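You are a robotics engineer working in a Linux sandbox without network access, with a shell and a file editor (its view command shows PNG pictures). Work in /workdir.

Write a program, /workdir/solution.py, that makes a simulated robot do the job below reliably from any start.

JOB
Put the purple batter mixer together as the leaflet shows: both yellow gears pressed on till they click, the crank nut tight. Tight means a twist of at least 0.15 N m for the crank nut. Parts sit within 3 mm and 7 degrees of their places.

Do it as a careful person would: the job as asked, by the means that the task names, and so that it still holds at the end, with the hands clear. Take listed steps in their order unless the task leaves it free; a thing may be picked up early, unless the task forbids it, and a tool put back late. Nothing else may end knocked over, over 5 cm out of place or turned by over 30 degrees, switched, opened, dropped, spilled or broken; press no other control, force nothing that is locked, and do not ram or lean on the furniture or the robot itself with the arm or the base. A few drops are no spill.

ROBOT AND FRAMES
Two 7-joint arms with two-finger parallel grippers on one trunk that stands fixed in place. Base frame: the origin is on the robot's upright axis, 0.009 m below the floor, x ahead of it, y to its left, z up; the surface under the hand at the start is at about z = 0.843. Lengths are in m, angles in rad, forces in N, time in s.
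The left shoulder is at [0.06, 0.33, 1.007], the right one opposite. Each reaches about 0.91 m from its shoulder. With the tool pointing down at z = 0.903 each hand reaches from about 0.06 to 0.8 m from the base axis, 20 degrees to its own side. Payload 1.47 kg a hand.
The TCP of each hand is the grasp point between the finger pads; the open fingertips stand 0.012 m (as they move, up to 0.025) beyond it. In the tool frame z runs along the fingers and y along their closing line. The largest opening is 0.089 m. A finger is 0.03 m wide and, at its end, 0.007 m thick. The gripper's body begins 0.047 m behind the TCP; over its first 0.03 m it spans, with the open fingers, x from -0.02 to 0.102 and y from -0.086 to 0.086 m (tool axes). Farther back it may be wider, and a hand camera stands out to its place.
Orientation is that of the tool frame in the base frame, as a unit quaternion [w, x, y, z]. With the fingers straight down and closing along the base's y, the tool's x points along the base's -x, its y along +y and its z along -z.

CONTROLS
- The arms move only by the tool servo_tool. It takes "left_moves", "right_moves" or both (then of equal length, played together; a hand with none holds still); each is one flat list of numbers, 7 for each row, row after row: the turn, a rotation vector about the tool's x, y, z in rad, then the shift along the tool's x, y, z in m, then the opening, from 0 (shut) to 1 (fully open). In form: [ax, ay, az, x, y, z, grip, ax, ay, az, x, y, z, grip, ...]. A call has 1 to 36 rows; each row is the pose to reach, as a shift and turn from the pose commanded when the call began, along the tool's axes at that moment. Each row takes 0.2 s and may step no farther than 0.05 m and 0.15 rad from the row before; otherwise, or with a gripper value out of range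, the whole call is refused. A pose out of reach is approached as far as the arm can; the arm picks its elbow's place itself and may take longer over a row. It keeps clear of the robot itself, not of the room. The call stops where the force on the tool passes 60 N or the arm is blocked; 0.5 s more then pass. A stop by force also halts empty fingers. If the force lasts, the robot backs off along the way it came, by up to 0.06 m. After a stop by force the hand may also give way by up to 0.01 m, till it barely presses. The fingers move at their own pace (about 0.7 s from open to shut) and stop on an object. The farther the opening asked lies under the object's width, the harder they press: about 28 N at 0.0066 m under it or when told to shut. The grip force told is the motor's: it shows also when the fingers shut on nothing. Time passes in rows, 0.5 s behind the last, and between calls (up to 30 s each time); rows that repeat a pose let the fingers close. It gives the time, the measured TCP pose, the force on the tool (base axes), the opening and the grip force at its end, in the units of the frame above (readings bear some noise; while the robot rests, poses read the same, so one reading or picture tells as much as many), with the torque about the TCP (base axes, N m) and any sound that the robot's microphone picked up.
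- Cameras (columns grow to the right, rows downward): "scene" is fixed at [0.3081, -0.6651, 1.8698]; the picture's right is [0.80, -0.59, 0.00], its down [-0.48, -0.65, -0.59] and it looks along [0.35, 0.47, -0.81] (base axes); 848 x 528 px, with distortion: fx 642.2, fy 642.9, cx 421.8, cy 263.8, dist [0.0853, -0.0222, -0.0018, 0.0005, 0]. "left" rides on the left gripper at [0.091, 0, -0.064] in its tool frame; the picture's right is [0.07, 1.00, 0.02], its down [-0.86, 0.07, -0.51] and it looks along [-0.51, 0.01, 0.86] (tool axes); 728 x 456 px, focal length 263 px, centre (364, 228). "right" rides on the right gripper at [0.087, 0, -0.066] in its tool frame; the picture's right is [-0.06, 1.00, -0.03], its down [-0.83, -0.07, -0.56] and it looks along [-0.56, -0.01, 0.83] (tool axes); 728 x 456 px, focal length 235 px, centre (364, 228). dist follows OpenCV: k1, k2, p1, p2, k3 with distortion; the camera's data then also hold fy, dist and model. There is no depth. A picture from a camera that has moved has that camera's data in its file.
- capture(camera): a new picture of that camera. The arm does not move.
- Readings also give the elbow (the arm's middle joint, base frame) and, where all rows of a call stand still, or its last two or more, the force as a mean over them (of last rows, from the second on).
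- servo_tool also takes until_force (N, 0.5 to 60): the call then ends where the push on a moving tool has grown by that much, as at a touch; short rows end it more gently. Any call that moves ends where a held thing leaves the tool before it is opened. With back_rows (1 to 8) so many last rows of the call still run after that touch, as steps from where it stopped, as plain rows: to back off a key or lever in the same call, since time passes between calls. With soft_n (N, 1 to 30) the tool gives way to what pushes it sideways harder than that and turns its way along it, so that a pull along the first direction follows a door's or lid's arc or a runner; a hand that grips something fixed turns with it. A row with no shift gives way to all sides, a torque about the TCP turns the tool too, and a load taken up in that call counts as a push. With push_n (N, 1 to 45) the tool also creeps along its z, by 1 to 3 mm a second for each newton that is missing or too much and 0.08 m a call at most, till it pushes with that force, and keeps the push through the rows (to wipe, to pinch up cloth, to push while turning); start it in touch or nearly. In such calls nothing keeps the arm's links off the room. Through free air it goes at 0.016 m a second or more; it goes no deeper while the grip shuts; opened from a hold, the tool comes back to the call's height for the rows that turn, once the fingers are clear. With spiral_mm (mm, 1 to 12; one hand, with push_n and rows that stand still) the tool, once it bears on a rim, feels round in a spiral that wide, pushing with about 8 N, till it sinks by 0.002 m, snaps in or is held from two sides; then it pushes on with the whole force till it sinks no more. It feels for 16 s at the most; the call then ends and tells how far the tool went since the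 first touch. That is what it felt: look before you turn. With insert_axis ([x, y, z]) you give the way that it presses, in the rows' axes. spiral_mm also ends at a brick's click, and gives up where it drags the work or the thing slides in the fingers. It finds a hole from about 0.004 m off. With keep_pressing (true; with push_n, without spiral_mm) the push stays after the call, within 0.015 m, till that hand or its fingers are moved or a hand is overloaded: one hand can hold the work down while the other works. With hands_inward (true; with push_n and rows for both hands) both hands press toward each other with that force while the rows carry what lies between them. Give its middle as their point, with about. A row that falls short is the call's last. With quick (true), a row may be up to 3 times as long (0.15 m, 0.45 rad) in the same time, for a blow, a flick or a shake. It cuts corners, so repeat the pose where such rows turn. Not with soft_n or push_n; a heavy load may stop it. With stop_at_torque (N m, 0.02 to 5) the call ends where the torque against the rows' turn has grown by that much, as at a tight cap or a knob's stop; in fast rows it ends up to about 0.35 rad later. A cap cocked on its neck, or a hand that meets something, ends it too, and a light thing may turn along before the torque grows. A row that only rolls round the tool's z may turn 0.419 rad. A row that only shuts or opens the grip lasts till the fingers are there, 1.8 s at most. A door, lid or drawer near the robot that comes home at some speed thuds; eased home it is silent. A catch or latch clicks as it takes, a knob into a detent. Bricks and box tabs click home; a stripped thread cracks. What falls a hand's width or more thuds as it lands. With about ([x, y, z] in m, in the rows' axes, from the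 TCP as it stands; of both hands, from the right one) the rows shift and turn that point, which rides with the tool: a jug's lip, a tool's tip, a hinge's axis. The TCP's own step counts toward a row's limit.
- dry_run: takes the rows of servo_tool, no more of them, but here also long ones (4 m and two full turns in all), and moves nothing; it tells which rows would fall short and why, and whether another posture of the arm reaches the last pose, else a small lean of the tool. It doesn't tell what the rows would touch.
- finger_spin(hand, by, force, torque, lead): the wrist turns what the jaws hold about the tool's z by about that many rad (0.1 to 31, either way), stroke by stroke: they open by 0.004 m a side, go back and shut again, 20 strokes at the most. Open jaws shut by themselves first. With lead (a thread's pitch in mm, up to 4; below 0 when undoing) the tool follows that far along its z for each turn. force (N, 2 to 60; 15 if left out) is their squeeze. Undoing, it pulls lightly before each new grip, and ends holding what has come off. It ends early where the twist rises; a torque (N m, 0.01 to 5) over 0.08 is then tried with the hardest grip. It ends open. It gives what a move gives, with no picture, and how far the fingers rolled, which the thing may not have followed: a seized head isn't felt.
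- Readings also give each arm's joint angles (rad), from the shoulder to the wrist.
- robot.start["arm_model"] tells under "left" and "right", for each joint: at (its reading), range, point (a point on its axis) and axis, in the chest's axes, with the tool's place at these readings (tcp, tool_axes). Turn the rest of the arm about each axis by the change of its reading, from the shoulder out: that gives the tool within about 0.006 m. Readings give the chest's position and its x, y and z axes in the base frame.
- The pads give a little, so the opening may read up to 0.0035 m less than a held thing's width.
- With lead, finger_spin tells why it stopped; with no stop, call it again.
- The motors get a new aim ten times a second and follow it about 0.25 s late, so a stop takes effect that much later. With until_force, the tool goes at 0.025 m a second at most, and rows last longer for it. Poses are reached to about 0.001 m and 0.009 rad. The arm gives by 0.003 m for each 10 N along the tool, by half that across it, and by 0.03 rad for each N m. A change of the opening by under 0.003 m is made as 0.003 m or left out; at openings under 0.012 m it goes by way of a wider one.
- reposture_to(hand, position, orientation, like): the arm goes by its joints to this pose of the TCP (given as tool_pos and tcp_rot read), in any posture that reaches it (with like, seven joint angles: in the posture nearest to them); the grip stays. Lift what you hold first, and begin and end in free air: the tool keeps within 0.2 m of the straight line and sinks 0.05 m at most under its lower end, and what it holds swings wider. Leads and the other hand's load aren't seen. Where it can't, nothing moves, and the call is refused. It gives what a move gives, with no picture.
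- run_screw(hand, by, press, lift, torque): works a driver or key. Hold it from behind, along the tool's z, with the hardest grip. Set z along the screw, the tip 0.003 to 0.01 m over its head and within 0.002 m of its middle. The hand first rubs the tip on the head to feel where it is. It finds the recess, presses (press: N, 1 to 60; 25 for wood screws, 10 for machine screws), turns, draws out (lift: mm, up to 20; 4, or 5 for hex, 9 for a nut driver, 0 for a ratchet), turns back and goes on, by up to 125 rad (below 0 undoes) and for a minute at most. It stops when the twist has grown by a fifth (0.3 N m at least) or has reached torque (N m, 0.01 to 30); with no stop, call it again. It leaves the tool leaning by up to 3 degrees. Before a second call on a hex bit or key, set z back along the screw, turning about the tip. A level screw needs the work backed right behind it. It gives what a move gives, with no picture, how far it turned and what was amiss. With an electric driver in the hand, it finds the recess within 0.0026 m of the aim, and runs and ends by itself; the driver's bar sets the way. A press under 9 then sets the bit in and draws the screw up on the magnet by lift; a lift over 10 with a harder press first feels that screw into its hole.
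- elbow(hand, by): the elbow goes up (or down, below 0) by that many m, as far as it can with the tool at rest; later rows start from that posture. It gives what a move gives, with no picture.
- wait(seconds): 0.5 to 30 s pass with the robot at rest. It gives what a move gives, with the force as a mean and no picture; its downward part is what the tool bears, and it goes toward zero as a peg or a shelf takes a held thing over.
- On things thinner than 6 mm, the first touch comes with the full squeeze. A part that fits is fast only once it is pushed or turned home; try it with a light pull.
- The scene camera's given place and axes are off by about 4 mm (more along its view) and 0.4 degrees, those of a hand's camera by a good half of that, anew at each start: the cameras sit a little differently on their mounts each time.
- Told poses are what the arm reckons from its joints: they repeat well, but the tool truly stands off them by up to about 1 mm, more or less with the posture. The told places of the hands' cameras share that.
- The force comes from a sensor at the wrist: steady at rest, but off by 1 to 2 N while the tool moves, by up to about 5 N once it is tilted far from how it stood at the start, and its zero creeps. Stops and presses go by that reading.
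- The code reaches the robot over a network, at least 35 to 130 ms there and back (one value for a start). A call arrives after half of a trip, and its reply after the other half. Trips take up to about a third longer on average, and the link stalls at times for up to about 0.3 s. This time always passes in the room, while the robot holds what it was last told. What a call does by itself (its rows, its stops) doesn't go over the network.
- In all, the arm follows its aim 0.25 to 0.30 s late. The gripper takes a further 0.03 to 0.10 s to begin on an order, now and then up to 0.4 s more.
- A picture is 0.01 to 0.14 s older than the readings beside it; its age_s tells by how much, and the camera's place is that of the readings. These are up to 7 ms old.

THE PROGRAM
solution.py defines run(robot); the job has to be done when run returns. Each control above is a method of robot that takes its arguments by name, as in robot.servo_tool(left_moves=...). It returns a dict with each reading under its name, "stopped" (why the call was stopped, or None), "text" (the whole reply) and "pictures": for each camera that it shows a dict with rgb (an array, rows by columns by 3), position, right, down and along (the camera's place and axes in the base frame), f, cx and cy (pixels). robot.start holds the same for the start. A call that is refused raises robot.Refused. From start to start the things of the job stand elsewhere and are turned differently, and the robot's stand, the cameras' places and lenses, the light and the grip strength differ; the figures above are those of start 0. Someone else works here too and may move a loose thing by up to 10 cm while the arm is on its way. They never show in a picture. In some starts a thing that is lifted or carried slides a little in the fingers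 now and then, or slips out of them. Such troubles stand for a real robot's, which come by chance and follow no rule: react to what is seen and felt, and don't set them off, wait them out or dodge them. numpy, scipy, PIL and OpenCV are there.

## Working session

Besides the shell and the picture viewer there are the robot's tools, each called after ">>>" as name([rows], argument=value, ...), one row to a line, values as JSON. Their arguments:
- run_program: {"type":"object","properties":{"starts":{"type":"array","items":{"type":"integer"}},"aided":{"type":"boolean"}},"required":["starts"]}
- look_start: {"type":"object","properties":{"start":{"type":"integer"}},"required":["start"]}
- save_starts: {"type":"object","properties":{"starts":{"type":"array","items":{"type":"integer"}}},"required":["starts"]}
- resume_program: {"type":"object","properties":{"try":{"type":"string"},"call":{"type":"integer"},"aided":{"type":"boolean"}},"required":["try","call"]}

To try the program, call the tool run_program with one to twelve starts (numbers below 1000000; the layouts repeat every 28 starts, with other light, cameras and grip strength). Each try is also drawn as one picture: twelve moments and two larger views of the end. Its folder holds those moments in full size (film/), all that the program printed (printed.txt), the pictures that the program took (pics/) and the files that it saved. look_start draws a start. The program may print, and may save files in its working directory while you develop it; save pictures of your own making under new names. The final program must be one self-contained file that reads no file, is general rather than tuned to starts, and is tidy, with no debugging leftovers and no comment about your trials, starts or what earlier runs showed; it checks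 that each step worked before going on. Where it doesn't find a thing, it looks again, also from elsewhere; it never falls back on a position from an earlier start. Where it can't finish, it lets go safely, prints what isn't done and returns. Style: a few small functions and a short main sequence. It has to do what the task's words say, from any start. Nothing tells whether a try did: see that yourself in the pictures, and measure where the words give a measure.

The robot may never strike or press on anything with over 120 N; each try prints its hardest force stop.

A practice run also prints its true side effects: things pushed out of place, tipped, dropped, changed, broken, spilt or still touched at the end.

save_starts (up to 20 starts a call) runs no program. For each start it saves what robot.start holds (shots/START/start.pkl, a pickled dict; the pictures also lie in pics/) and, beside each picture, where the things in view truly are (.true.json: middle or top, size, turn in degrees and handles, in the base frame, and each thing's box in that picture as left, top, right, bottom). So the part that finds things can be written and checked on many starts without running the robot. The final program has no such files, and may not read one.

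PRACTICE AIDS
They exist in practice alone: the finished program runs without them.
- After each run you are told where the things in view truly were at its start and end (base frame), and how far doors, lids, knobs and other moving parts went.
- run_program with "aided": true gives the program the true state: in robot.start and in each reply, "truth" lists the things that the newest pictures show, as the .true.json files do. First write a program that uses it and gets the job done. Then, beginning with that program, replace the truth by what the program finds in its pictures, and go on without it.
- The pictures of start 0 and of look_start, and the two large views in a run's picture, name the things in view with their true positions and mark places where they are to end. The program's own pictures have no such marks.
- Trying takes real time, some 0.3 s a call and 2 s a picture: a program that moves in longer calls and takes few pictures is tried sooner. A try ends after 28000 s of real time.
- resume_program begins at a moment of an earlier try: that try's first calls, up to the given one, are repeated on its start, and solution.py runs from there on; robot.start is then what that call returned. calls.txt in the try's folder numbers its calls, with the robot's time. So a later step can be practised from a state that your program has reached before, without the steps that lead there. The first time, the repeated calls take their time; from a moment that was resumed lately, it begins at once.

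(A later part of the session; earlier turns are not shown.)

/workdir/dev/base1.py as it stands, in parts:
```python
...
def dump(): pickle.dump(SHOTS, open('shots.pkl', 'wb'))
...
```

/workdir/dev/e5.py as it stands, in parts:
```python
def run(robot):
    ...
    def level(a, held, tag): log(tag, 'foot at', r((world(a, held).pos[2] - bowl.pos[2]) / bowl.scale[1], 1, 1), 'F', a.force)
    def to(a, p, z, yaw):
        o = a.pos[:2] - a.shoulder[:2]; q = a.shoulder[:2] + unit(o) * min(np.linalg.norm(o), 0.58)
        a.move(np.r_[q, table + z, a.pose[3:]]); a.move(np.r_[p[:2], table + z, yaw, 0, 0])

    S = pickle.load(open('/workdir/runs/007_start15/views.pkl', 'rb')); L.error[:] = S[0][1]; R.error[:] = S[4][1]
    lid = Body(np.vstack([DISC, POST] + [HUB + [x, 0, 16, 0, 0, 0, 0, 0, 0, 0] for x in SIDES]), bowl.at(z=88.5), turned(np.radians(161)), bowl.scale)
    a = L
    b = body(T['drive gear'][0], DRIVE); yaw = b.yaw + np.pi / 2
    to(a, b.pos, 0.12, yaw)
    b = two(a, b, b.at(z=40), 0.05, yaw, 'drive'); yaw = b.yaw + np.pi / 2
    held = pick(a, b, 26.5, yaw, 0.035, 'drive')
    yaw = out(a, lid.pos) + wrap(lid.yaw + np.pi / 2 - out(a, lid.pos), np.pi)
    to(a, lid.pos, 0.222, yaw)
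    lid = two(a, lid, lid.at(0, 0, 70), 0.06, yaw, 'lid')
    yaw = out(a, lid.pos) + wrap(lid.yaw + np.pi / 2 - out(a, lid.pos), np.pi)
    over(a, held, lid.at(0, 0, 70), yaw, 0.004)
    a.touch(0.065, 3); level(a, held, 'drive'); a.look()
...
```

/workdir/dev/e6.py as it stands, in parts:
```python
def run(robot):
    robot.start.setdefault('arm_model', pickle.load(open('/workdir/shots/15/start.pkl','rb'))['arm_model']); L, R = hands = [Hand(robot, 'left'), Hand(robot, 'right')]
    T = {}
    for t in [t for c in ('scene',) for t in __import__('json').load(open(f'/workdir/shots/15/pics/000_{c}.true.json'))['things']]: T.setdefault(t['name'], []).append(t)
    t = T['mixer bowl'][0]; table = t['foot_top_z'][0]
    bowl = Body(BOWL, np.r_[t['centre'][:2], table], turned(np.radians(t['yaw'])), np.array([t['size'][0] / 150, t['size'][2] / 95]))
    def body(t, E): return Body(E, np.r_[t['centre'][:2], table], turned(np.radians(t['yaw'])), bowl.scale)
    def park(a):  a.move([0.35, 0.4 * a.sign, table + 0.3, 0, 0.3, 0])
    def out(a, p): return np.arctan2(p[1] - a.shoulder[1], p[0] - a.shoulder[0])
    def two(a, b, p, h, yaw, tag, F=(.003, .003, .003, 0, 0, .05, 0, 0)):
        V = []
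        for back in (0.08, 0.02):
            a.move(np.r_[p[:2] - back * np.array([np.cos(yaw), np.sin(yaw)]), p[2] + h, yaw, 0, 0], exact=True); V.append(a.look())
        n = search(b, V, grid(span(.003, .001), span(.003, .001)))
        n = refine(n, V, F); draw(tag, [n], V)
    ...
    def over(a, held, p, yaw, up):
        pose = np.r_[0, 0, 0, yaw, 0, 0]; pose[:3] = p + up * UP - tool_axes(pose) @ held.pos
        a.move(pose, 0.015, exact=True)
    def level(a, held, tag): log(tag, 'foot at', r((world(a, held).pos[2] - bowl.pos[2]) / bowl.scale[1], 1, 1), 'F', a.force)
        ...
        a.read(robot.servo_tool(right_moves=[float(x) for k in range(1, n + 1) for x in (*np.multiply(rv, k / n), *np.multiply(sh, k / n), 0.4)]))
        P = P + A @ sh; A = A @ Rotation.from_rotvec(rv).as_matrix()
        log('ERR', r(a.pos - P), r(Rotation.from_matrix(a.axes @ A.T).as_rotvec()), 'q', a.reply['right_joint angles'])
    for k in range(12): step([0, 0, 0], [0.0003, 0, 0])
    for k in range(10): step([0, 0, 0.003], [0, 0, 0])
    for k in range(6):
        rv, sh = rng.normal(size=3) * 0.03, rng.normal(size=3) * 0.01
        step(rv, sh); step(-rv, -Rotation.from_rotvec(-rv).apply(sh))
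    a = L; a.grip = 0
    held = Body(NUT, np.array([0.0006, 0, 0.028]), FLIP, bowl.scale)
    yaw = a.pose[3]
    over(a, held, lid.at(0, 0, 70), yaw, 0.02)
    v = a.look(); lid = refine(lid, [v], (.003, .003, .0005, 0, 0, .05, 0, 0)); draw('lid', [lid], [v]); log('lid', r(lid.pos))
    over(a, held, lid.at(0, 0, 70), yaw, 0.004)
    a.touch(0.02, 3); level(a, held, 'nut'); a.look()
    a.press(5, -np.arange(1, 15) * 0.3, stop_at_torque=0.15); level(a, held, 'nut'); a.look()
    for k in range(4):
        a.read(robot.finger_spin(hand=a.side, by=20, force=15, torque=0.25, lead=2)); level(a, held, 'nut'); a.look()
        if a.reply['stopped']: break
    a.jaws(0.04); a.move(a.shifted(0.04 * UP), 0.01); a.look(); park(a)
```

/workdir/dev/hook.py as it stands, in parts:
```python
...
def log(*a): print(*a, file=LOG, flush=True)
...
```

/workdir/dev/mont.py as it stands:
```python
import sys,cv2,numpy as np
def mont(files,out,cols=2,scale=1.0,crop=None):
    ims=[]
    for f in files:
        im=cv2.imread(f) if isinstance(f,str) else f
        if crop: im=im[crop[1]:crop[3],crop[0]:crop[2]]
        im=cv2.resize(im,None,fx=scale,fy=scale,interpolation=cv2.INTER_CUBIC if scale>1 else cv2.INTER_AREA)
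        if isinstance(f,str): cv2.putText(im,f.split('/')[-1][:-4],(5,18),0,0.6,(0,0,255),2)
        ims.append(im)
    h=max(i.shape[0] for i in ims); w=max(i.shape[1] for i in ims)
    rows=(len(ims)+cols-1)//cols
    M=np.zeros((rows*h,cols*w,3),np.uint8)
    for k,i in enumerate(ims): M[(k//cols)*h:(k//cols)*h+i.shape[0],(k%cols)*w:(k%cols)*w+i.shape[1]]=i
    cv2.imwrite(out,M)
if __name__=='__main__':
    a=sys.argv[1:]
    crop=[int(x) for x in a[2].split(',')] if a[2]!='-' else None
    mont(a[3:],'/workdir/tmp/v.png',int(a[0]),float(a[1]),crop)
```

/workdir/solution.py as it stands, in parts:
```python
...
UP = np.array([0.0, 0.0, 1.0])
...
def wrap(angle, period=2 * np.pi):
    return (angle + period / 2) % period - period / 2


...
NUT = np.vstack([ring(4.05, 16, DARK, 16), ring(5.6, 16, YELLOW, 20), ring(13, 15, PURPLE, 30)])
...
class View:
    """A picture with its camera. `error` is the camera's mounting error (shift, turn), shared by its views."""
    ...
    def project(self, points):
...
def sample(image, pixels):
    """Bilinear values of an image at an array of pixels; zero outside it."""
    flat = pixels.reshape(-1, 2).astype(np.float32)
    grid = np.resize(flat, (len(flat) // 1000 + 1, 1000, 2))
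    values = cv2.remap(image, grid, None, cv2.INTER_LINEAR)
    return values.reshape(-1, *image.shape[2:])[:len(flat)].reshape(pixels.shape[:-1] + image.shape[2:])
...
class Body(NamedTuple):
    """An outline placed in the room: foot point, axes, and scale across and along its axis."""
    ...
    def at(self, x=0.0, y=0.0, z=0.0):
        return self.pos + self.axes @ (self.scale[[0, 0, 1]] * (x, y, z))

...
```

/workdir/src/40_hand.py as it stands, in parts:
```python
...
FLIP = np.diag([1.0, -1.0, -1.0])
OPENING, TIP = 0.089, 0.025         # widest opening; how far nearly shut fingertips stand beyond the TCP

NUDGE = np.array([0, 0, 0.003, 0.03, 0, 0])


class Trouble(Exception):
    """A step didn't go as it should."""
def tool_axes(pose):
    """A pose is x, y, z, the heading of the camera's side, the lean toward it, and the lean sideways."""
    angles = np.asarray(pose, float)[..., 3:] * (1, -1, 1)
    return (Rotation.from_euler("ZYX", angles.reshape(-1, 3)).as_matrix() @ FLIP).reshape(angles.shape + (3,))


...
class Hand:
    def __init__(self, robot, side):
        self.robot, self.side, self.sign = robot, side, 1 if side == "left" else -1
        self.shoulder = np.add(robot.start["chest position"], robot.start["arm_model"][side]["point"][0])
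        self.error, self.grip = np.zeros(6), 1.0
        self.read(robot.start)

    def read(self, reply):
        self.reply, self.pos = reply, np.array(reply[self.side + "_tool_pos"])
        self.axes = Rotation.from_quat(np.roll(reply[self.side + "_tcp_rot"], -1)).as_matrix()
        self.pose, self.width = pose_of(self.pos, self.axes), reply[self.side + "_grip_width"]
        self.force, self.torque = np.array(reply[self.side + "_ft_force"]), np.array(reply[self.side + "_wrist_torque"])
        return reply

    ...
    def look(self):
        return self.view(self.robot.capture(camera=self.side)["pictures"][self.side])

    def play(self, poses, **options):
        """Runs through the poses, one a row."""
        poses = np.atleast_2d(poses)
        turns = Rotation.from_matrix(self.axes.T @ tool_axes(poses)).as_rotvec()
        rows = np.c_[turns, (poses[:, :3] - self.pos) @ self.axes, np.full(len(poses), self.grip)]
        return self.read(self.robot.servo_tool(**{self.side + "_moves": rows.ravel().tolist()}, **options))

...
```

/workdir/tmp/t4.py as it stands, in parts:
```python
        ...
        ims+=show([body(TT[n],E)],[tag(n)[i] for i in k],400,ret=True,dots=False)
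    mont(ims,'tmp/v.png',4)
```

```bash
cd /workdir && python3 - <<'E'
s=open('src/40_hand.py').read()
s=s.replace("NUDGE = np.array([0, 0, 0.003, 0.03, 0, 0])\n\n\n","")
s=s.replace("""        self.read(robot.start)
""","""        self.read(robot.start)
        self.aim = self.pose
""")
i=s.index("    def play(")
s=s[:i]+'''    def rows(self, poses):
        axes = tool_axes(self.aim)
        turns = Rotation.from_matrix(axes.T @ tool_axes(poses)).as_rotvec()
        rows = np.c_[turns, (poses[:, :3] - self.aim[:3]) @ axes, np.full(len(poses), self.grip)]
        return {self.side + "_moves": rows.ravel().tolist()}

    def play(self, poses, **options):
        """Runs through the poses, one a row, and keeps track of the commanded pose, from which rows count."""
        poses = np.atleast_2d(poses)
        self.read(self.robot.servo_tool(**self.rows(poses), **options))
        miss = wrap(self.pose - poses[-1])
        plain = not self.reply["stopped"] and "push_n" not in options and np.linalg.norm(miss[:3]) < 0.002
        self.aim = poses[-1] + miss * ((0.4, 0.4, 0.4, 0.1, 0.1, 0.1) if plain else 1)
        return self.reply["stopped"]

    def twist(self, pose):
        """The pose's heading against the way out from the shoulder; the wrist ends near half a turn either way."""
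        out = pose[..., :2] - self.shoulder[:2]
        return wrap(pose[..., 3] - np.arctan2(out[..., 1], out[..., 0]))

    def between(self, a, b, step=0.03):
        """Rows from one pose to another, turning the way round that the wrist allows."""
        way = b - a
        way[3] = wrap(way[3] - self.twist(b) + self.twist(a)) + self.twist(b) - self.twist(a)
        count = int(max(np.linalg.norm(way[:3]) / step, np.abs(way[3:]).sum() / 0.14)) + 1
        return a + np.arange(1, count + 1)[:, None] / count * way

    def move(self, pose, step=0.03, exact=False):
        rows = self.between(self.aim, np.asarray(pose, float), step)
        for k in range(0, len(rows), 36):
            if self.play(rows[k:k + 36]):
                raise Trouble(f"the {self.side} hand was stopped: {self.reply['stopped']}")

    def shifted(self, shift, turn=0.0):
        return self.aim + np.r_[shift, turn, 0, 0]

    def jaws(self, width):
        self.grip = float(np.clip(width / OPENING, 0, 1))
        self.play([self.aim] * 2)

    def touch(self, depth, force):
        """Goes straight down by `depth`, or till the push has grown by `force`."""
        return self.play(self.between(self.aim, self.shifted(-depth * UP), max(0.0015, depth / 30)), until_force=force)

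    def press(self, force, turns=(0,) * 5, **options):
        """Pushes along the fingers while turning through `turns` about the upright."""
        return self.play([self.shifted((0, 0, 0), turn) for turn in turns], push_n=force, **options)
'''
open('src/40_hand.py','w').write(s)
s=open('dev/e5.py').read()
i=s.index("    a = L\n    b = body(T['drive gear']")
s=s[:i]+'''    a = L; a.grip = 0
    held = Body(NUT, np.array([0.0006, 0, 0.028]), FLIP, bowl.scale)
    o = out(a, lid.pos); yaw = o + 2.4
    lid = lid._replace(pos=np.array([.4559, -.1757, .9415]))
    over(a, held, lid.at(0, 0, 70), a.pose[3], 0.02)
    over(a, held, lid.at(0, 0, 70), yaw, 0.004)
    a.touch(0.02, 3); level(a, held, 'nut')
    def spin(by, rate): return np.linspace(0, by, int(abs(by) / rate) + 2)[1:]
    done = False
    for k in range(12):
        if k < 5: a.press(12, spin(-4.8, 0.3), stop_at_torque=0.2); level(a, held, 'nut')
        else:
            for j in range(6):
                done = a.press(15, list(spin(-0.8, 0.1)), stop_at_torque=0.25); level(a, held, 'nut')
                if done or a.torque[2] > 0.3: done = True; break
        if done: break
        a.jaws(0.04); a.play([np.r_[lid.pos[:2], a.aim[2], a.aim[3] + t, 0, 0] for t in spin(4.8, 0.3)][:0] or [a.shifted((0, 0, 0), t) for t in spin(4.8, 0.35)]); a.look(); a.jaws(0)
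    a.press(15); a.look()
    a.jaws(0.04); a.move(a.shifted(0.04 * UP), 0.01); a.look(); park(a)
    R.move([0.40, -0.33, table + 0.2, 1.2, 1.0, 0]); R.look(); park(R)
    L.move([0.45, 0.12, table + 0.28, 0, 0, 0])
    R.move([0.45, -0.2, table + 0.28, 1.57, 1.2, 0]); R.move([0.45, -0.12, table + 0.30, 1.57, 2.1, 0]); R.jaws(0.089)
    P = []
    for yaw, w in ((0, 0.015), (1.5708, 0.015), (1.5708, 0.045), (-1.5708, 0.03)):
        L.move([0.45, 0.12, table + 0.28, yaw, 0, 0]); L.jaws(w); P.append((robot.capture(camera='right')['pictures']['right'], R.error, L.pos, L.axes, L.width))
    pickle.dump(P, open('hand.pkl', 'wb'))
    log(robot.dry_run(**L.rows(np.array([[0.45, 0.3, table + 0.28, 0, 0, 0], [0.85, 0.3, table + 0.28, 0, 0, 0], [0.45, -0.1, table + 0.28, 0, 0, 0]]))))
    log(robot.dry_run(**L.rows(np.array([[0.45, 0.3, table + 0.28, y, 0, 0] for y in (0, 2, 3, 4)]))))
    log(robot.dry_run(**L.rows(np.array([[0.45, 0.3, table + 0.28, 0, 0, 0]]))))
'''
s=s.replace("R.move([0.45, -0.12, table + 0.30, 1.57, 2.1, 0]); R.jaws(0.089)","R.jaws(0.089); R.move([0.45, -0.12, table + 0.30, 1.57, 2.1, 0])")
open('dev/e6.py','w').write(s)
E
cat src/*.py dev/e6.py dev/hook.py > solution.py
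```

```text
(no output)
```

>>> resume_program(try="012_start15", call=388)

```text
start 15: the program crashed; ended at 602 s after 53 calls; force stops 0; side effects: none; picture: runs/014_start15/film.png
truly, at the start (base frame, m): mixer bowl middle [0.456, -0.176, 0.9], turned 160.0 degrees; wire beater middle [0.665, -0.161, 0.912], turned -135.0 degrees; wire beater middle [0.543, 0.165, 0.912], turned -111.0 degrees; mixer lid middle [0.67, -0.311, 0.887], turned 172.0 degrees; drive gear middle [0.694, 0.097, 0.872], turned -91.0 degrees; mixer crank middle [0.696, -0.46, 0.87], turned -22.0 degrees; small gear middle [0.502, -0.346, 0.862], turned -67.0 degrees; small gear middle [0.448, 0.042, 0.862], turned -136.0 degrees; crank nut middle [0.372, 0.113, 0.86], turned 12.0 degrees; beater holder middle [0.578, 0.021, 0.867], turned -128.0 degrees; tumbler middle [0.508, 0.351, 0.899], turned 100.0 degrees; coffee crock middle [0.4, -0.546, 0.941], turned 160.0 degrees
truly, at the end (base frame, m): mixer bowl middle [0.457, -0.19, 0.9], turned -113.0 degrees; wire beater middle [0.471, -0.156, 0.917], turned -56.0 degrees; mixer lid middle [0.458, -0.191, 0.977], turned -112.0 degrees; drive gear middle [0.458, -0.191, 0.978], turned 57.0 degrees; mixer crank middle [0.441, -0.217, 0.999], turned -123.0 degrees; small gear middle [0.471, -0.156, 0.968], turned 60.0 degrees; small gear middle [0.445, -0.226, 0.968], turned -152.0 degrees; crank nut middle [0.458, -0.191, 1.012], turned -138.0 degrees; beater holder middle [0.578, 0.021, 0.867], turned -128.0 degrees; tumbler middle [0.508, 0.351, 0.899], turned 100.0 degrees; coffee crock middle [0.4, -0.546, 0.941], turned 160.0 degrees
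Traceback (most recent call last):
  File "solution.py", line 464, in run
    try: _run(robot)
         ~~~~^^^^^^^
  File "solution.py", line 426, in run
    R.move([0.45, -0.2, table + 0.28, 1.57, 1.2, 0]); R.jaws(0.089); R.move([0.45, -0.12, table + 0.30, 1.57, 2.1, 0])
                                                                     ~~~~~~^^^^^^^^^^^^^^^^^^^^^^^^^^^^^^^^^^^^^^^^^^^
  File "solution.py", line 352, in move
    raise Trouble(f"the {self.side} hand was stopped: {self.reply['stopped']}")
<run_path>.Trouble: the right hand was stopped: stopped in row 6 (right hand): the arm was blocked (forearm on something outside); the commanded pose is now the measured one
```

```bash
cd /workdir && d=$(ls -d runs/* | tail -1); grep -B1 "^nut" $d/log.txt | grep -v "^--" | paste - - | sed 's/q \[[^]]*\]//' | cut -c1-330; tail -16 $d/log.txt | grep -v "\] $" | cut -c1-1500
```

```text
   . 493.9 l [455.8, -175.7, 1038.6] [1.496, 0.003, 0.0] F [0.6, 0.2, 0.7] T [-0.01, 0.11, -0.02] w 28.8 28.1  ["stopped in row 7 (left hand): the force on the tool changed by as much as was asked; the commanded pose now lies on the row's line, as far along as the tool got"]	nut foot at 156.3 F [0.6 0.2 0.7]
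   . 498.1 l [454.5, -176.5, 1037.7] [2.971, 0.004, 0.004] F [-2.0, 1.1, 11.3] T [0.0, 0.21, -0.01] w 28.8 28.2  	nut foot at 155.4 F [-2.   1.1 11.3]
   . 508.5 l [455.3, -176.3, 1028.1] [2.975, -0.003, 0.01] F [-2.7, 2.0, 11.8] T [-0.02, 0.22, 0.0] w 28.8 27.4  	nut foot at 146.0 F [-2.7  2.  11.8]
   . 519.1 l [455.3, -176.8, 1015.3] [2.979, 0.004, 0.03] F [-1.5, 2.0, 11.0] T [-0.07, 0.25, 0.03] w 35.2 27.3  	nut foot at 133.5 F [-1.5  2.  11. ]
   . 530.7 l [454.3, -176.9, 1011.7] [-2.589, 0.013, 0.032] F [0.5, -0.7, 0.7] T [-0.02, 0.13, 0.01] w 28.1 27.2  ['stopped in row 16 (left hand): the torque grew by the amount asked; the commanded pose is now the measured one']	nut foot at 130.0 F [ 0.5 -0.7  0.7]
   . 541.7 l [455.4, -176.3, 1011.9] [-2.589, 0.005, 0.032] F [0.9, 2.8, 11.3] T [0.27, 0.13, 0.03] w 37.6 27.8  	nut foot at 130.2 F [ 0.9  2.8 11.3]
   . 550.1 l [455.8, -178.2, 1010.9] [1.412, -0.015, 0.029] F [0.9, 1.6, 14.4] T [-0.11, -0.04, 0.04] w 37.2 27.5  	nut foot at 129.2 F [ 0.9  1.6 14.4]
   . 552.5 l [453.7, -178.4, 1011.0] [0.612, -0.019, 0.025] F [-0.7, 2.1, 15.2] T [-0.13, 0.12, 0.06] w 37.2 28.1  	nut foot at 129.3 F [-0.7  2.1 15.2]
   . 554.8 l [453.7, -178.0, 1010.9] [-0.184, -0.032, 0.025] F [-1.5, 2.8, 15.8] T [-0.1, 0.29, 0.06] w 37.2 27.7  	nut foot at 129.2 F [-1.5  2.8 15.8]
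   . 557.2 l [454.0, -177.1, 1010.8] [-0.985, -0.033, 0.028] F [-0.9, 3.8, 15.8] T [0.01, 0.42, 0.06] w 37.2 27.8  	nut foot at 129.1 F [-0.9  3.8 15.8]
   . 559.6 l [455.2, -176.8, 1010.6] [-1.786, -0.044, 0.022] F [0.2, 3.3, 15.4] T [0.22, 0.3, 0.05] w 37.2 27.6  	nut foot at 128.9 F [ 0.2  3.3 15.4]
   . 562.0 l [456.0, -176.8, 1010.9] [-2.585, -0.048, 0.028] F [1.4, 2.0, 15.0] T [0.23, 0.22, 0.05] w 37.2 27.7  	nut foot at 129.2 F [ 1.4  2.  15. ]
   . 572.4 l [458.4, -177.6, 997.1] [1.414, -0.05, 0.022] F [4.6, 0.0, 14.6] T [-0.08, 0.16, 0.1] w 38.0 28.2  	nut foot at 115.7 F [ 4.6  0.  14.6]
   . 575.5 l [457.8, -180.4, 997.1] [0.688, -0.049, 0.018] F [0.6, 0.0, 1.1] T [0.01, 0.09, -0.01] w 38.0 28.0  ['stopped in row 9 (left hand): the torque grew by the amount asked; the commanded pose is now the measured one']	nut foot at 115.7 F [0.6 0.  1.1]
nut foot at 115.7 F [ 4.6  0.  14.6]
   . 575.5 l [457.8, -180.4, 997.1] [0.688, -0.049, 0.018] F [0.6, 0.0, 1.1] T [0.01, 0.09, -0.01] w 38.0 28.0 q [0.9, 0.7, 0.0, 1.0, 0.0, 1.5, 1.6] ['stopped in row 9 (left hand): the torque grew by the amount asked; the commanded pose is now the measured one']
nut foot at 115.7 F [0.6 0.  1.1]
   . 602.0 r [450.5, -154.2, 1140.8] [-1.613, 1.448, -3.102] F [1.4, 0.3, 3.9] T [-0.57, -0.04, 0.21] w 88.8 0.0 q [1.6, -1.7, -1.3, 2.5, -0.0, 0.6, -1.3] ['the right forearm leant on something, up to 29 N', 'stops so far: 1', 'stopped in row 6 (right hand): the arm was blocked (forearm on something outside); the commanded pose is now the measured one']
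cpu 0.60887737
```

```bash
cd /workdir && d=runs/014_start15; grep "^   \." $d/log.txt | sed -n 5,14p | cut -c1-140; grep "^   \. [0-9.]* r" $d/log.txt | tail -6 | cut -c1-190; python3 dev/mont.py 3 0.9 214,100,514,400 $(ls $d/pics/*left.png | tail -7 | head -3)
```

```text
   . 493.9 l [455.8, -175.7, 1038.6] [1.496, 0.003, 0.0] F [0.6, 0.2, 0.7] T [-0.01, 0.11, -0.02] w 28.8 28.1 q [0.9, 0.7, 0.1, 0.9, -0.0, 1
   . 498.1 l [454.5, -176.5, 1037.7] [2.971, 0.004, 0.004] F [-2.0, 1.1, 11.3] T [0.0, 0.21, -0.01] w 28.8 28.2 q [0.6, 0.8, 0.7, 0.9, -0.5,
   . 499.7 l [454.5, -176.4, 1037.7] [2.971, 0.004, 0.004] F [0.8, 0.0, 0.5] T [-0.01, 0.14, -0.01] w 39.6 0.1 q [0.6, 0.8, 0.7, 0.9, -0.5, 
   . 503.2 l [455.8, -176.6, 1029.1] [1.496, 0.001, 0.007] F [0.7, 0.0, 0.5] T [-0.01, 0.11, -0.02] w 39.6 0.0 q [0.9, 0.7, -0.0, 0.9, 0.0, 
   . 504.6 l [455.9, -176.5, 1029.0] [1.493, 0.001, 0.007] F [0.6, -0.1, 0.5] T [0.0, 0.1, -0.02] w 28.8 28.5 q [0.9, 0.7, -0.0, 0.9, 0.0, 1
   . 508.5 l [455.3, -176.3, 1028.1] [2.975, -0.003, 0.01] F [-2.7, 2.0, 11.8] T [-0.02, 0.22, 0.0] w 28.8 27.4 q [0.6, 0.7, 0.7, 0.9, -0.4,
   . 510.1 l [455.4, -176.1, 1028.1] [2.973, -0.003, 0.01] F [0.6, -0.2, 0.4] T [0.02, 0.1, -0.02] w 39.6 0.0 q [0.6, 0.7, 0.7, 0.9, -0.4, 1
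   . 513.5 l [455.7, -176.6, 1018.8] [1.499, 0.008, 0.014] F [0.4, -0.5, 0.4] T [0.03, 0.07, -0.02] w 39.6 0.0 q [0.9, 0.7, -0.1, 0.9, 0.1, 
   . 514.8 l [455.9, -175.9, 1018.6] [1.499, 0.007, 0.013] F [0.8, 0.0, 0.3] T [0.01, 0.09, -0.01] w 35.2 27.8 q [0.9, 0.7, -0.1, 0.9, 0.1, 
   . 519.1 l [455.3, -176.8, 1015.3] [2.979, 0.004, 0.03] F [-1.5, 2.0, 11.0] T [-0.07, 0.25, 0.03] w 35.2 27.3 q [0.5, 0.7, 0.7, 1.0, -0.4,
   . 489.8 r [348.9, -399.0, 1155.0] [-0.005, 0.301, -0.005] F [0.4, 0.4, 0.1] T [-0.05, 0.06, -0.02] w 36.0 0.1 q [0.4, -0.9, -0.4, 2.2, -0.3, 1.5, 0.1] 
   . 588.3 r [399.8, -330.1, 1050.6] [1.198, 0.999, 0.006] F [1.4, 1.1, 1.7] T [-0.3, 0.18, 0.13] w 88.8 0.0 q [1.0, -1.5, -1.1, 2.6, -0.4, 1.1, -0.9] 
   . 591.7 r [350.1, -399.7, 1151.0] [0.001, 0.299, -0.004] F [0.1, 0.7, 0.4] T [-0.09, 0.03, -0.01] w 88.4 0.0 q [0.4, -0.9, -0.4, 2.2, -0.3, 1.5, 0.1] 
   . 598.6 r [450.3, -199.7, 1131.1] [1.561, 1.201, 0.012] F [0.4, 0.4, 2.5] T [-0.37, 0.01, 0.07] w 88.4 0.0 q [1.5, -1.4, -1.1, 2.3, -0.2, 1.0, -1.0] 
   . 599.6 r [450.1, -199.8, 1131.1] [1.562, 1.202, 0.008] F [0.7, 0.6, 2.3] T [-0.36, 0.02, 0.11] w 88.8 0.0 q [1.5, -1.4, -1.1, 2.3, -0.2, 1.0, -1.0] 
   . 602.0 r [450.5, -154.2, 1140.8] [-1.613, 1.448, -3.102] F [1.4, 0.3, 3.9] T [-0.57, -0.04, 0.21] w 88.8 0.0 q [1.6, -1.7, -1.3, 2.5, -0.0, 0.6, -1.3] ['the right forearm leant on someth
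```

View /workdir/runs/014_start15/film.png

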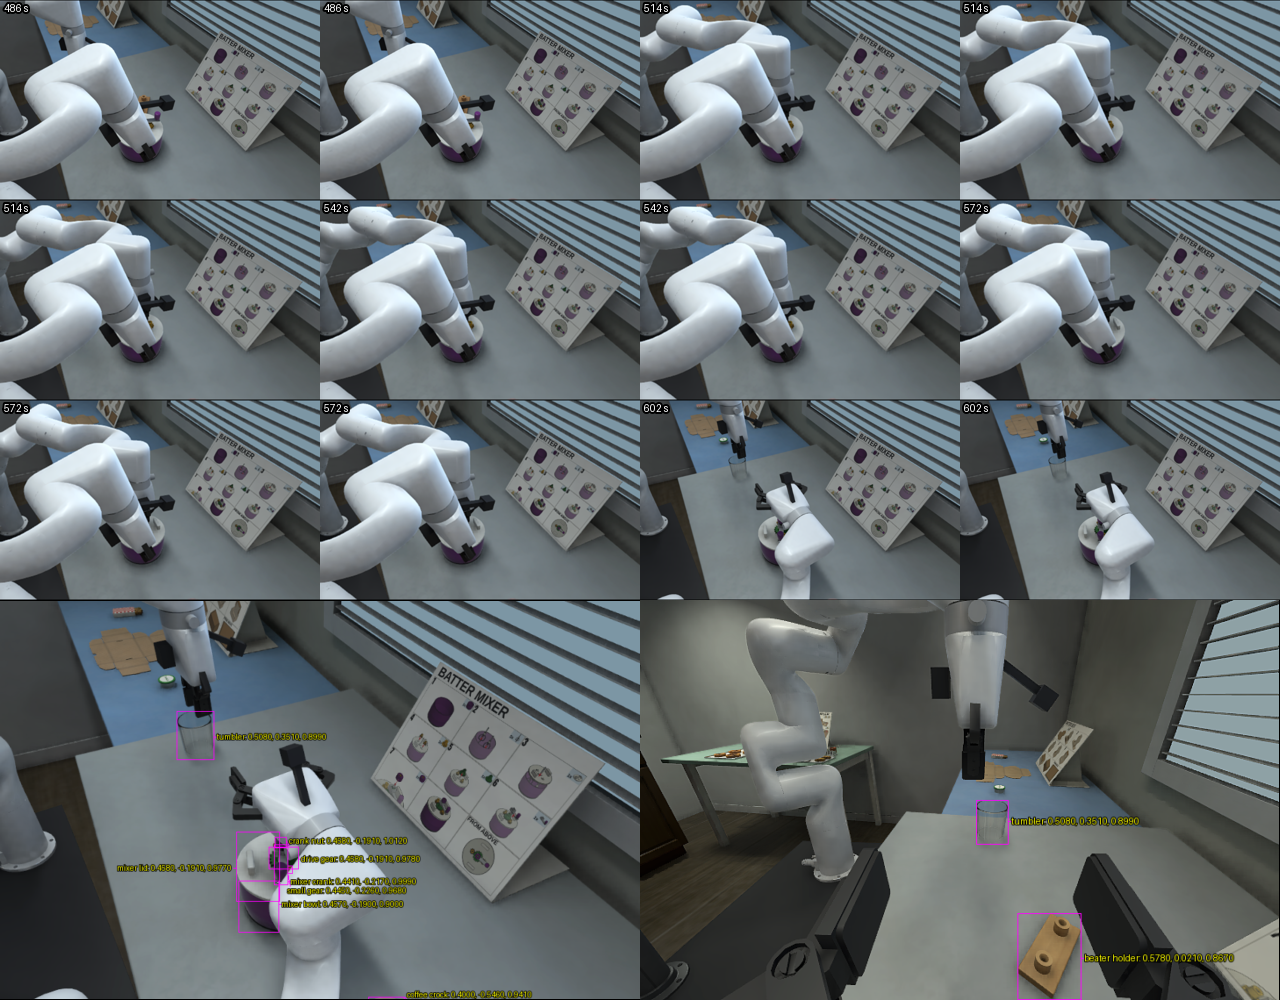

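```bash
cd /workdir
python3 - <<'E'
s=open('src/40_hand.py').read()
old=s[s.index("        miss = wrap("):s.index("        return self.reply[\"stopped\"]")]
new='''        miss, gain = wrap(self.pose - poses[-1]), np.array([0.4, 0.4, 0.4, 0.1, 0.1, 0.1])
        if "now the measured one" in self.reply["text"] or np.abs(miss[3:]).max() > 0.05:
            gain[:] = 1
        elif options or np.linalg.norm(miss[:3]) > 0.002:
            gain = np.r_[np.full(2, np.linalg.norm(miss[:2]) > 0.002), 1, 0, 0, 0]
        self.aim = poses[-1] + gain * miss
'''
s=s.replace(old,new)
s=s.replace('''        return self.play([self.shifted((0, 0, 0), turn) for turn in turns], push_n=force, **options)
''','''        stopped = self.play([self.shifted((0, 0, 0), turn) for turn in turns], push_n=force, **options)
        if not stopped:
            self.play([self.aim] * 8, push_n=1)
        return stopped
''')
open('src/40_hand.py','w').write(s)
s=open('dev/e6.py').read()
i=s.index("    R.move([0.40, -0.33")
tail=s[s.index("    P = []"):]
open('dev/e6.py','w').write(s[:i])
open('dev/e7.py','w').write('''def run(robot):
    L, R = hands = [Hand(robot, 'left'), Hand(robot, 'right')]; table = 0.82
    for a in hands: a.move(np.r_[0.42, 0.25 * a.sign, 1.1, a.pose[3:]])
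    for a in hands: a.move([0.4, 0.35 * a.sign, 1.1, 0, 0, 0])
    L.move([0.45, 0.12, 1.1, 0, 0, 0])
    R.move([0.45, -0.2, 1.1, 1.57, 1.2, 0]); R.move([0.45, -0.06, 1.13, 1.57, 2.0, 0])
'''+tail)
E
cat src/*.py dev/e7.py dev/hook.py > solution.py
```

```text
(no output)
```

>>> run_program(starts=[3])

```text
start 3: the program ran to its end; ended at 38 s after 22 calls; force stops 0; side effects: none; picture: runs/015_start3/film.png
truly, at the start (base frame, m): mixer bowl middle [0.469, 0.003, 0.682], turned 35.0 degrees; wire beater middle [0.739, -0.046, 0.656], turned 138.0 degrees; wire beater middle [0.748, 0.153, 0.656], turned 15.0 degrees; mixer lid middle [0.422, -0.199, 0.671], turned -93.0 degrees; drive gear middle [0.704, 0.357, 0.658], turned 89.0 degrees; mixer crank middle [0.704, -0.24, 0.657], turned 27.0 degrees; small gear middle [0.653, 0.008, 0.65], turned 162.0 degrees; small gear middle [0.762, 0.253, 0.65], turned -52.0 degrees; crank nut middle [0.777, -0.328, 0.648], turned 67.0 degrees; beater holder middle [0.578, 0.163, 0.654], turned -74.0 degrees; tall jar middle [0.487, -0.477, 0.727], turned 175.0 degrees
truly, at the end (base frame, m): mixer bowl middle [0.469, 0.003, 0.682], turned 35.0 degrees; wire beater middle [0.739, -0.046, 0.656], turned 138.0 degrees; wire beater middle [0.748, 0.153, 0.656], turned 15.0 degrees; mixer lid middle [0.422, -0.199, 0.671], turned -93.0 degrees; drive gear middle [0.704, 0.357, 0.658], turned 89.0 degrees; mixer crank middle [0.704, -0.24, 0.657], turned 27.0 degrees; small gear middle [0.653, 0.008, 0.65], turned 162.0 degrees; small gear middle [0.762, 0.253, 0.65], turned -52.0 degrees; crank nut middle [0.777, -0.328, 0.648], turned 67.0 degrees
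```

```bash
cd /workdir && d=$(ls -d runs/* | tail -1); tail -4 $d/log.txt | cut -c1-1100; cat src/*.py dev/e6.py dev/hook.py > solution.py; cat src/*.py > tmp/lib.py; python3 - <<E
import sys; sys.path[:0]=['tmp','dev']
from lib import *
import pickle; from mont import mont
P=pickle.load(open('$d/hand.pkl','rb')); ims=[]
for (pic,err,p,A,w),ax in zip(P[:3],(0,1,1)):
    v=View(pic,np.zeros(6))
    u,z=np.meshgrid(np.arange(-0.1,0.14,0.0004),np.arange(-0.24,0.04,0.0004))
    im=sample(pic['rgb'],v.project(p+u[...,None]*A[:,ax]+z[...,None]*A[:,2]))[:,:,::-1]
    im=(255*(im/255.)**0.6).astype(np.uint8).copy()
    for k in range(-100,140,20):
        for j in range(-240,40,20): cv2.circle(im,(int((k+100)*2.5),int((j+240)*2.5)),1 if k and j else 2,(0,0,255),-1)
    cv2.putText(im,'w=%.0f'%(w*1000),(5,20),0,.6,(0,0,255),2)
    ims.append(im if ax==0 else im[:,:500])
cv2.imwrite('tmp/v.png',np.hstack(ims))
E
```

```text
{'stopped': None, 'text': 'left hand would fall short: row 2, 3 (row 2: the arm is stretched; short by 0.162 m and 0.0 rad; another posture of the arm reaches the last pose)', 'left hand would fall short': 'row 2, 3 (row 2: the arm is stretched; short by 0.162 m and 0.0 rad; another posture of the arm reaches the last pose)', 'pictures': {}}
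{'stopped': None, 'text': 'every row is in reach', 'every row is in reach': '', 'pictures': {}}
{'stopped': None, 'text': 'every row is in reach', 'every row is in reach': '', 'pictures': {}}
cpu 0.09354083000000002
```

View /workdir/tmp/v.png

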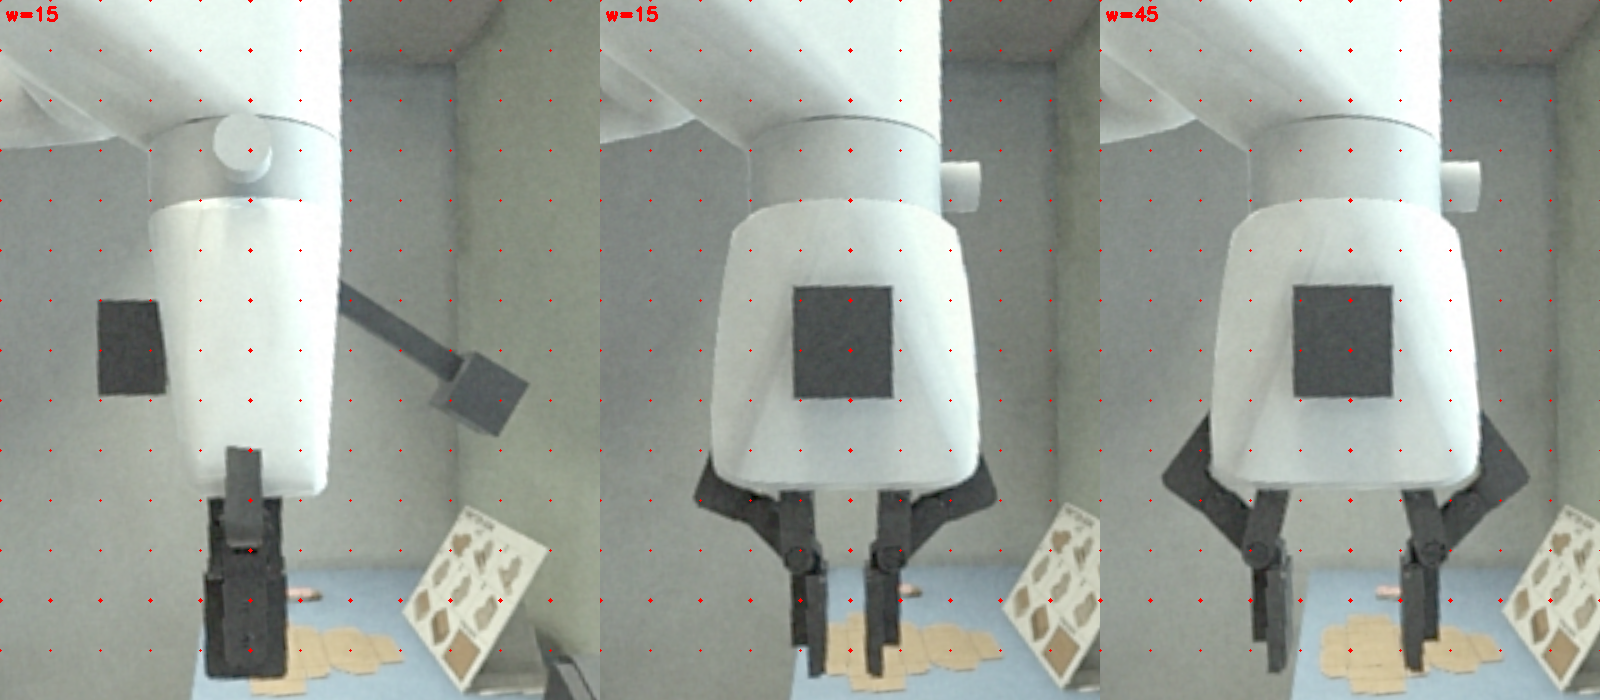

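>>> resume_program(try="012_start15", call=388)

```text
start 15: the program ran to its end; ended at 625 s after 67 calls; force stops 0; side effects: none; picture: runs/016_start15/film.png
truly, at the start (base frame, m): mixer bowl middle [0.456, -0.176, 0.9], turned 160.0 degrees; wire beater middle [0.665, -0.161, 0.912], turned -135.0 degrees; wire beater middle [0.543, 0.165, 0.912], turned -111.0 degrees; mixer lid middle [0.67, -0.311, 0.887], turned 172.0 degrees; drive gear middle [0.694, 0.097, 0.872], turned -91.0 degrees; mixer crank middle [0.696, -0.46, 0.87], turned -22.0 degrees; small gear middle [0.502, -0.346, 0.862], turned -67.0 degrees; small gear middle [0.448, 0.042, 0.862], turned -136.0 degrees; crank nut middle [0.372, 0.113, 0.86], turned 12.0 degrees; beater holder middle [0.578, 0.021, 0.867], turned -128.0 degrees; tumbler middle [0.508, 0.351, 0.899], turned 100.0 degrees; coffee crock middle [0.4, -0.546, 0.941], turned 160.0 degrees
truly, at the end (base frame, m): mixer bowl middle [0.457, -0.176, 0.9], turned 160.0 degrees; wire beater middle [0.423, -0.162, 0.917], turned -109.0 degrees; mixer lid middle [0.458, -0.177, 0.977], turned 154.0 degrees; drive gear middle [0.458, -0.176, 0.978], turned 148.0 degrees; mixer crank middle [0.483, -0.192, 1.0], turned -32.0 degrees; small gear middle [0.491, -0.193, 0.968], turned -52.0 degrees; small gear middle [0.424, -0.16, 0.968], turned 95.0 degrees; crank nut middle [0.458, -0.177, 1.008], turned 32.0 degrees; coffee crock middle [0.4, -0.546, 0.941], turned 160.0 degrees; tumbler middle [0.508, 0.351, 0.899], turned 100.0 degrees
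```

```bash
cd /workdir && d=$(ls -d runs/* | tail -1); grep -B2 "^nut" $d/log.txt | grep -v "^--" | sed 's/q \[[^]]*\]//' | awk 'NR%3!=2' | paste - - | cut -c1-290
```

```text
   . 492.0 l [455.7, -176.0, 1045.4] [1.493, 0.001, 0.001] F [0.6, -0.1, 0.5] T [0.0, 0.1, -0.02] w 28.8 27.5  	nut foot at 156.3 F [0.8 0.1 0.6]
   . 498.1 l [454.5, -176.6, 1037.6] [2.975, -0.005, 0.01] F [-1.6, 1.8, 12.5] T [0.18, 0.21, -0.01] w 28.8 28.2  	nut foot at 155.5 F [0.3 0.3 0.4]
   . 510.3 l [455.6, -176.2, 1037.1] [2.981, -0.004, 0.006] F [0.1, 2.2, 12.0] T [0.04, 0.18, -0.02] w 28.8 28.0  	nut foot at 154.8 F [ 0.2 -0.5  0.4]
   . 522.2 l [456.2, -176.1, 1036.0] [2.977, -0.005, 0.01] F [0.3, 2.0, 11.4] T [0.08, 0.13, -0.01] w 28.4 28.5  	nut foot at 153.8 F [0.4 0.7 0.5]
   . 534.4 l [455.5, -176.6, 1034.4] [2.977, -0.003, 0.01] F [-2.1, 2.3, 13.0] T [0.09, 0.17, -0.01] w 28.1 28.6  	nut foot at 152.4 F [0.3 0.6 0.7]
   . 546.3 l [454.9, -177.1, 1034.1] [2.977, -0.006, 0.005] F [-1.1, 2.4, 11.7] T [-0.04, 0.23, 0.0] w 28.1 27.9  	nut foot at 152.1 F [ 0.8 -0.3  0.6]
   . 556.6 l [455.7, -176.4, 1033.6] [0.694, -0.004, -0.005] F [-0.5, 1.6, 15.0] T [0.05, 0.29, 0.0] w 28.4 27.9  	nut foot at 151.5 F [0.6 0.1 0.7]
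   . 561.2 l [455.9, -176.7, 1033.4] [-0.106, 0.004, -0.008] F [-0.2, 1.7, 15.1] T [0.18, 0.18, -0.01] w 28.4 27.9  	nut foot at 151.3 F [0.3 0.6 0.4]
   . 565.9 l [455.9, -177.0, 1033.3] [-0.907, 0.007, -0.001] F [-1.1, 3.4, 14.6] T [-0.07, 0.21, 0.0] w 28.4 28.3  	nut foot at 151.1 F [0.8 0.6 0.6]
   . 570.5 l [455.7, -176.1, 1033.1] [-1.702, 0.01, 0.002] F [-0.1, 2.4, 14.9] T [0.03, 0.34, 0.0] w 28.4 27.8  	nut foot at 150.9 F [0.5 0.7 0.5]
   . 575.0 l [455.6, -176.3, 1032.9] [-2.505, -0.002, 0.007] F [-0.1, 1.4, 15.3] T [0.19, 0.23, 0.0] w 28.4 27.8  	nut foot at 150.9 F [0.4 0.3 0.4]
   . 579.5 l [455.8, -176.4, 1032.8] [2.978, -0.011, 0.007] F [-0.6, 1.1, 14.0] T [0.15, 0.18, 0.0] w 28.4 28.2  	nut foot at 150.7 F [0.2 0.6 0.5]
   . 590.2 l [456.4, -176.0, 1032.1] [0.694, -0.005, -0.007] F [-0.5, 2.5, 15.0] T [0.15, 0.2, 0.01] w 28.8 27.3  	nut foot at 150.1 F [-0.1  0.7  0.7]
   . 594.8 l [456.1, -176.8, 1031.7] [-0.102, 0.008, -0.008] F [0.7, 0.9, 14.9] T [-0.02, 0.12, 0.0] w 28.8 27.6  	nut foot at 149.8 F [ 2.5 -0.4  0.5]
   . 599.3 l [455.6, -177.1, 1031.5] [-0.907, 0.012, -0.001] F [-0.3, 1.0, 15.3] T [-0.04, 0.24, -0.01] w 28.8 27.9  	nut foot at 149.5 F [0.6 0.6 0.6]
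   . 603.8 l [455.2, -177.2, 1031.5] [-1.702, 0.01, -0.001] F [-0.4, 0.9, 15.1] T [0.03, 0.28, 0.0] w 28.8 27.8  	nut foot at 149.3 F [ 0.  -0.4  0.8]
   . 608.4 l [455.5, -175.8, 1031.1] [-2.501, -0.0, 0.006] F [-1.4, 1.8, 15.3] T [0.17, 0.23, 0.04] w 28.8 28.1  	nut foot at 149.2 F [0.1 0.7 0.8]
   . 612.4 l [455.8, -176.7, 1030.9] [-2.957, -0.011, 0.011] F [0.8, -0.3, 0.5] T [-0.04, 0.06, -0.05] w 28.4 28.1  ['stopped in row 7 (left hand): the torque grew by the amount asked; the commanded pose is now the measured one']	
```

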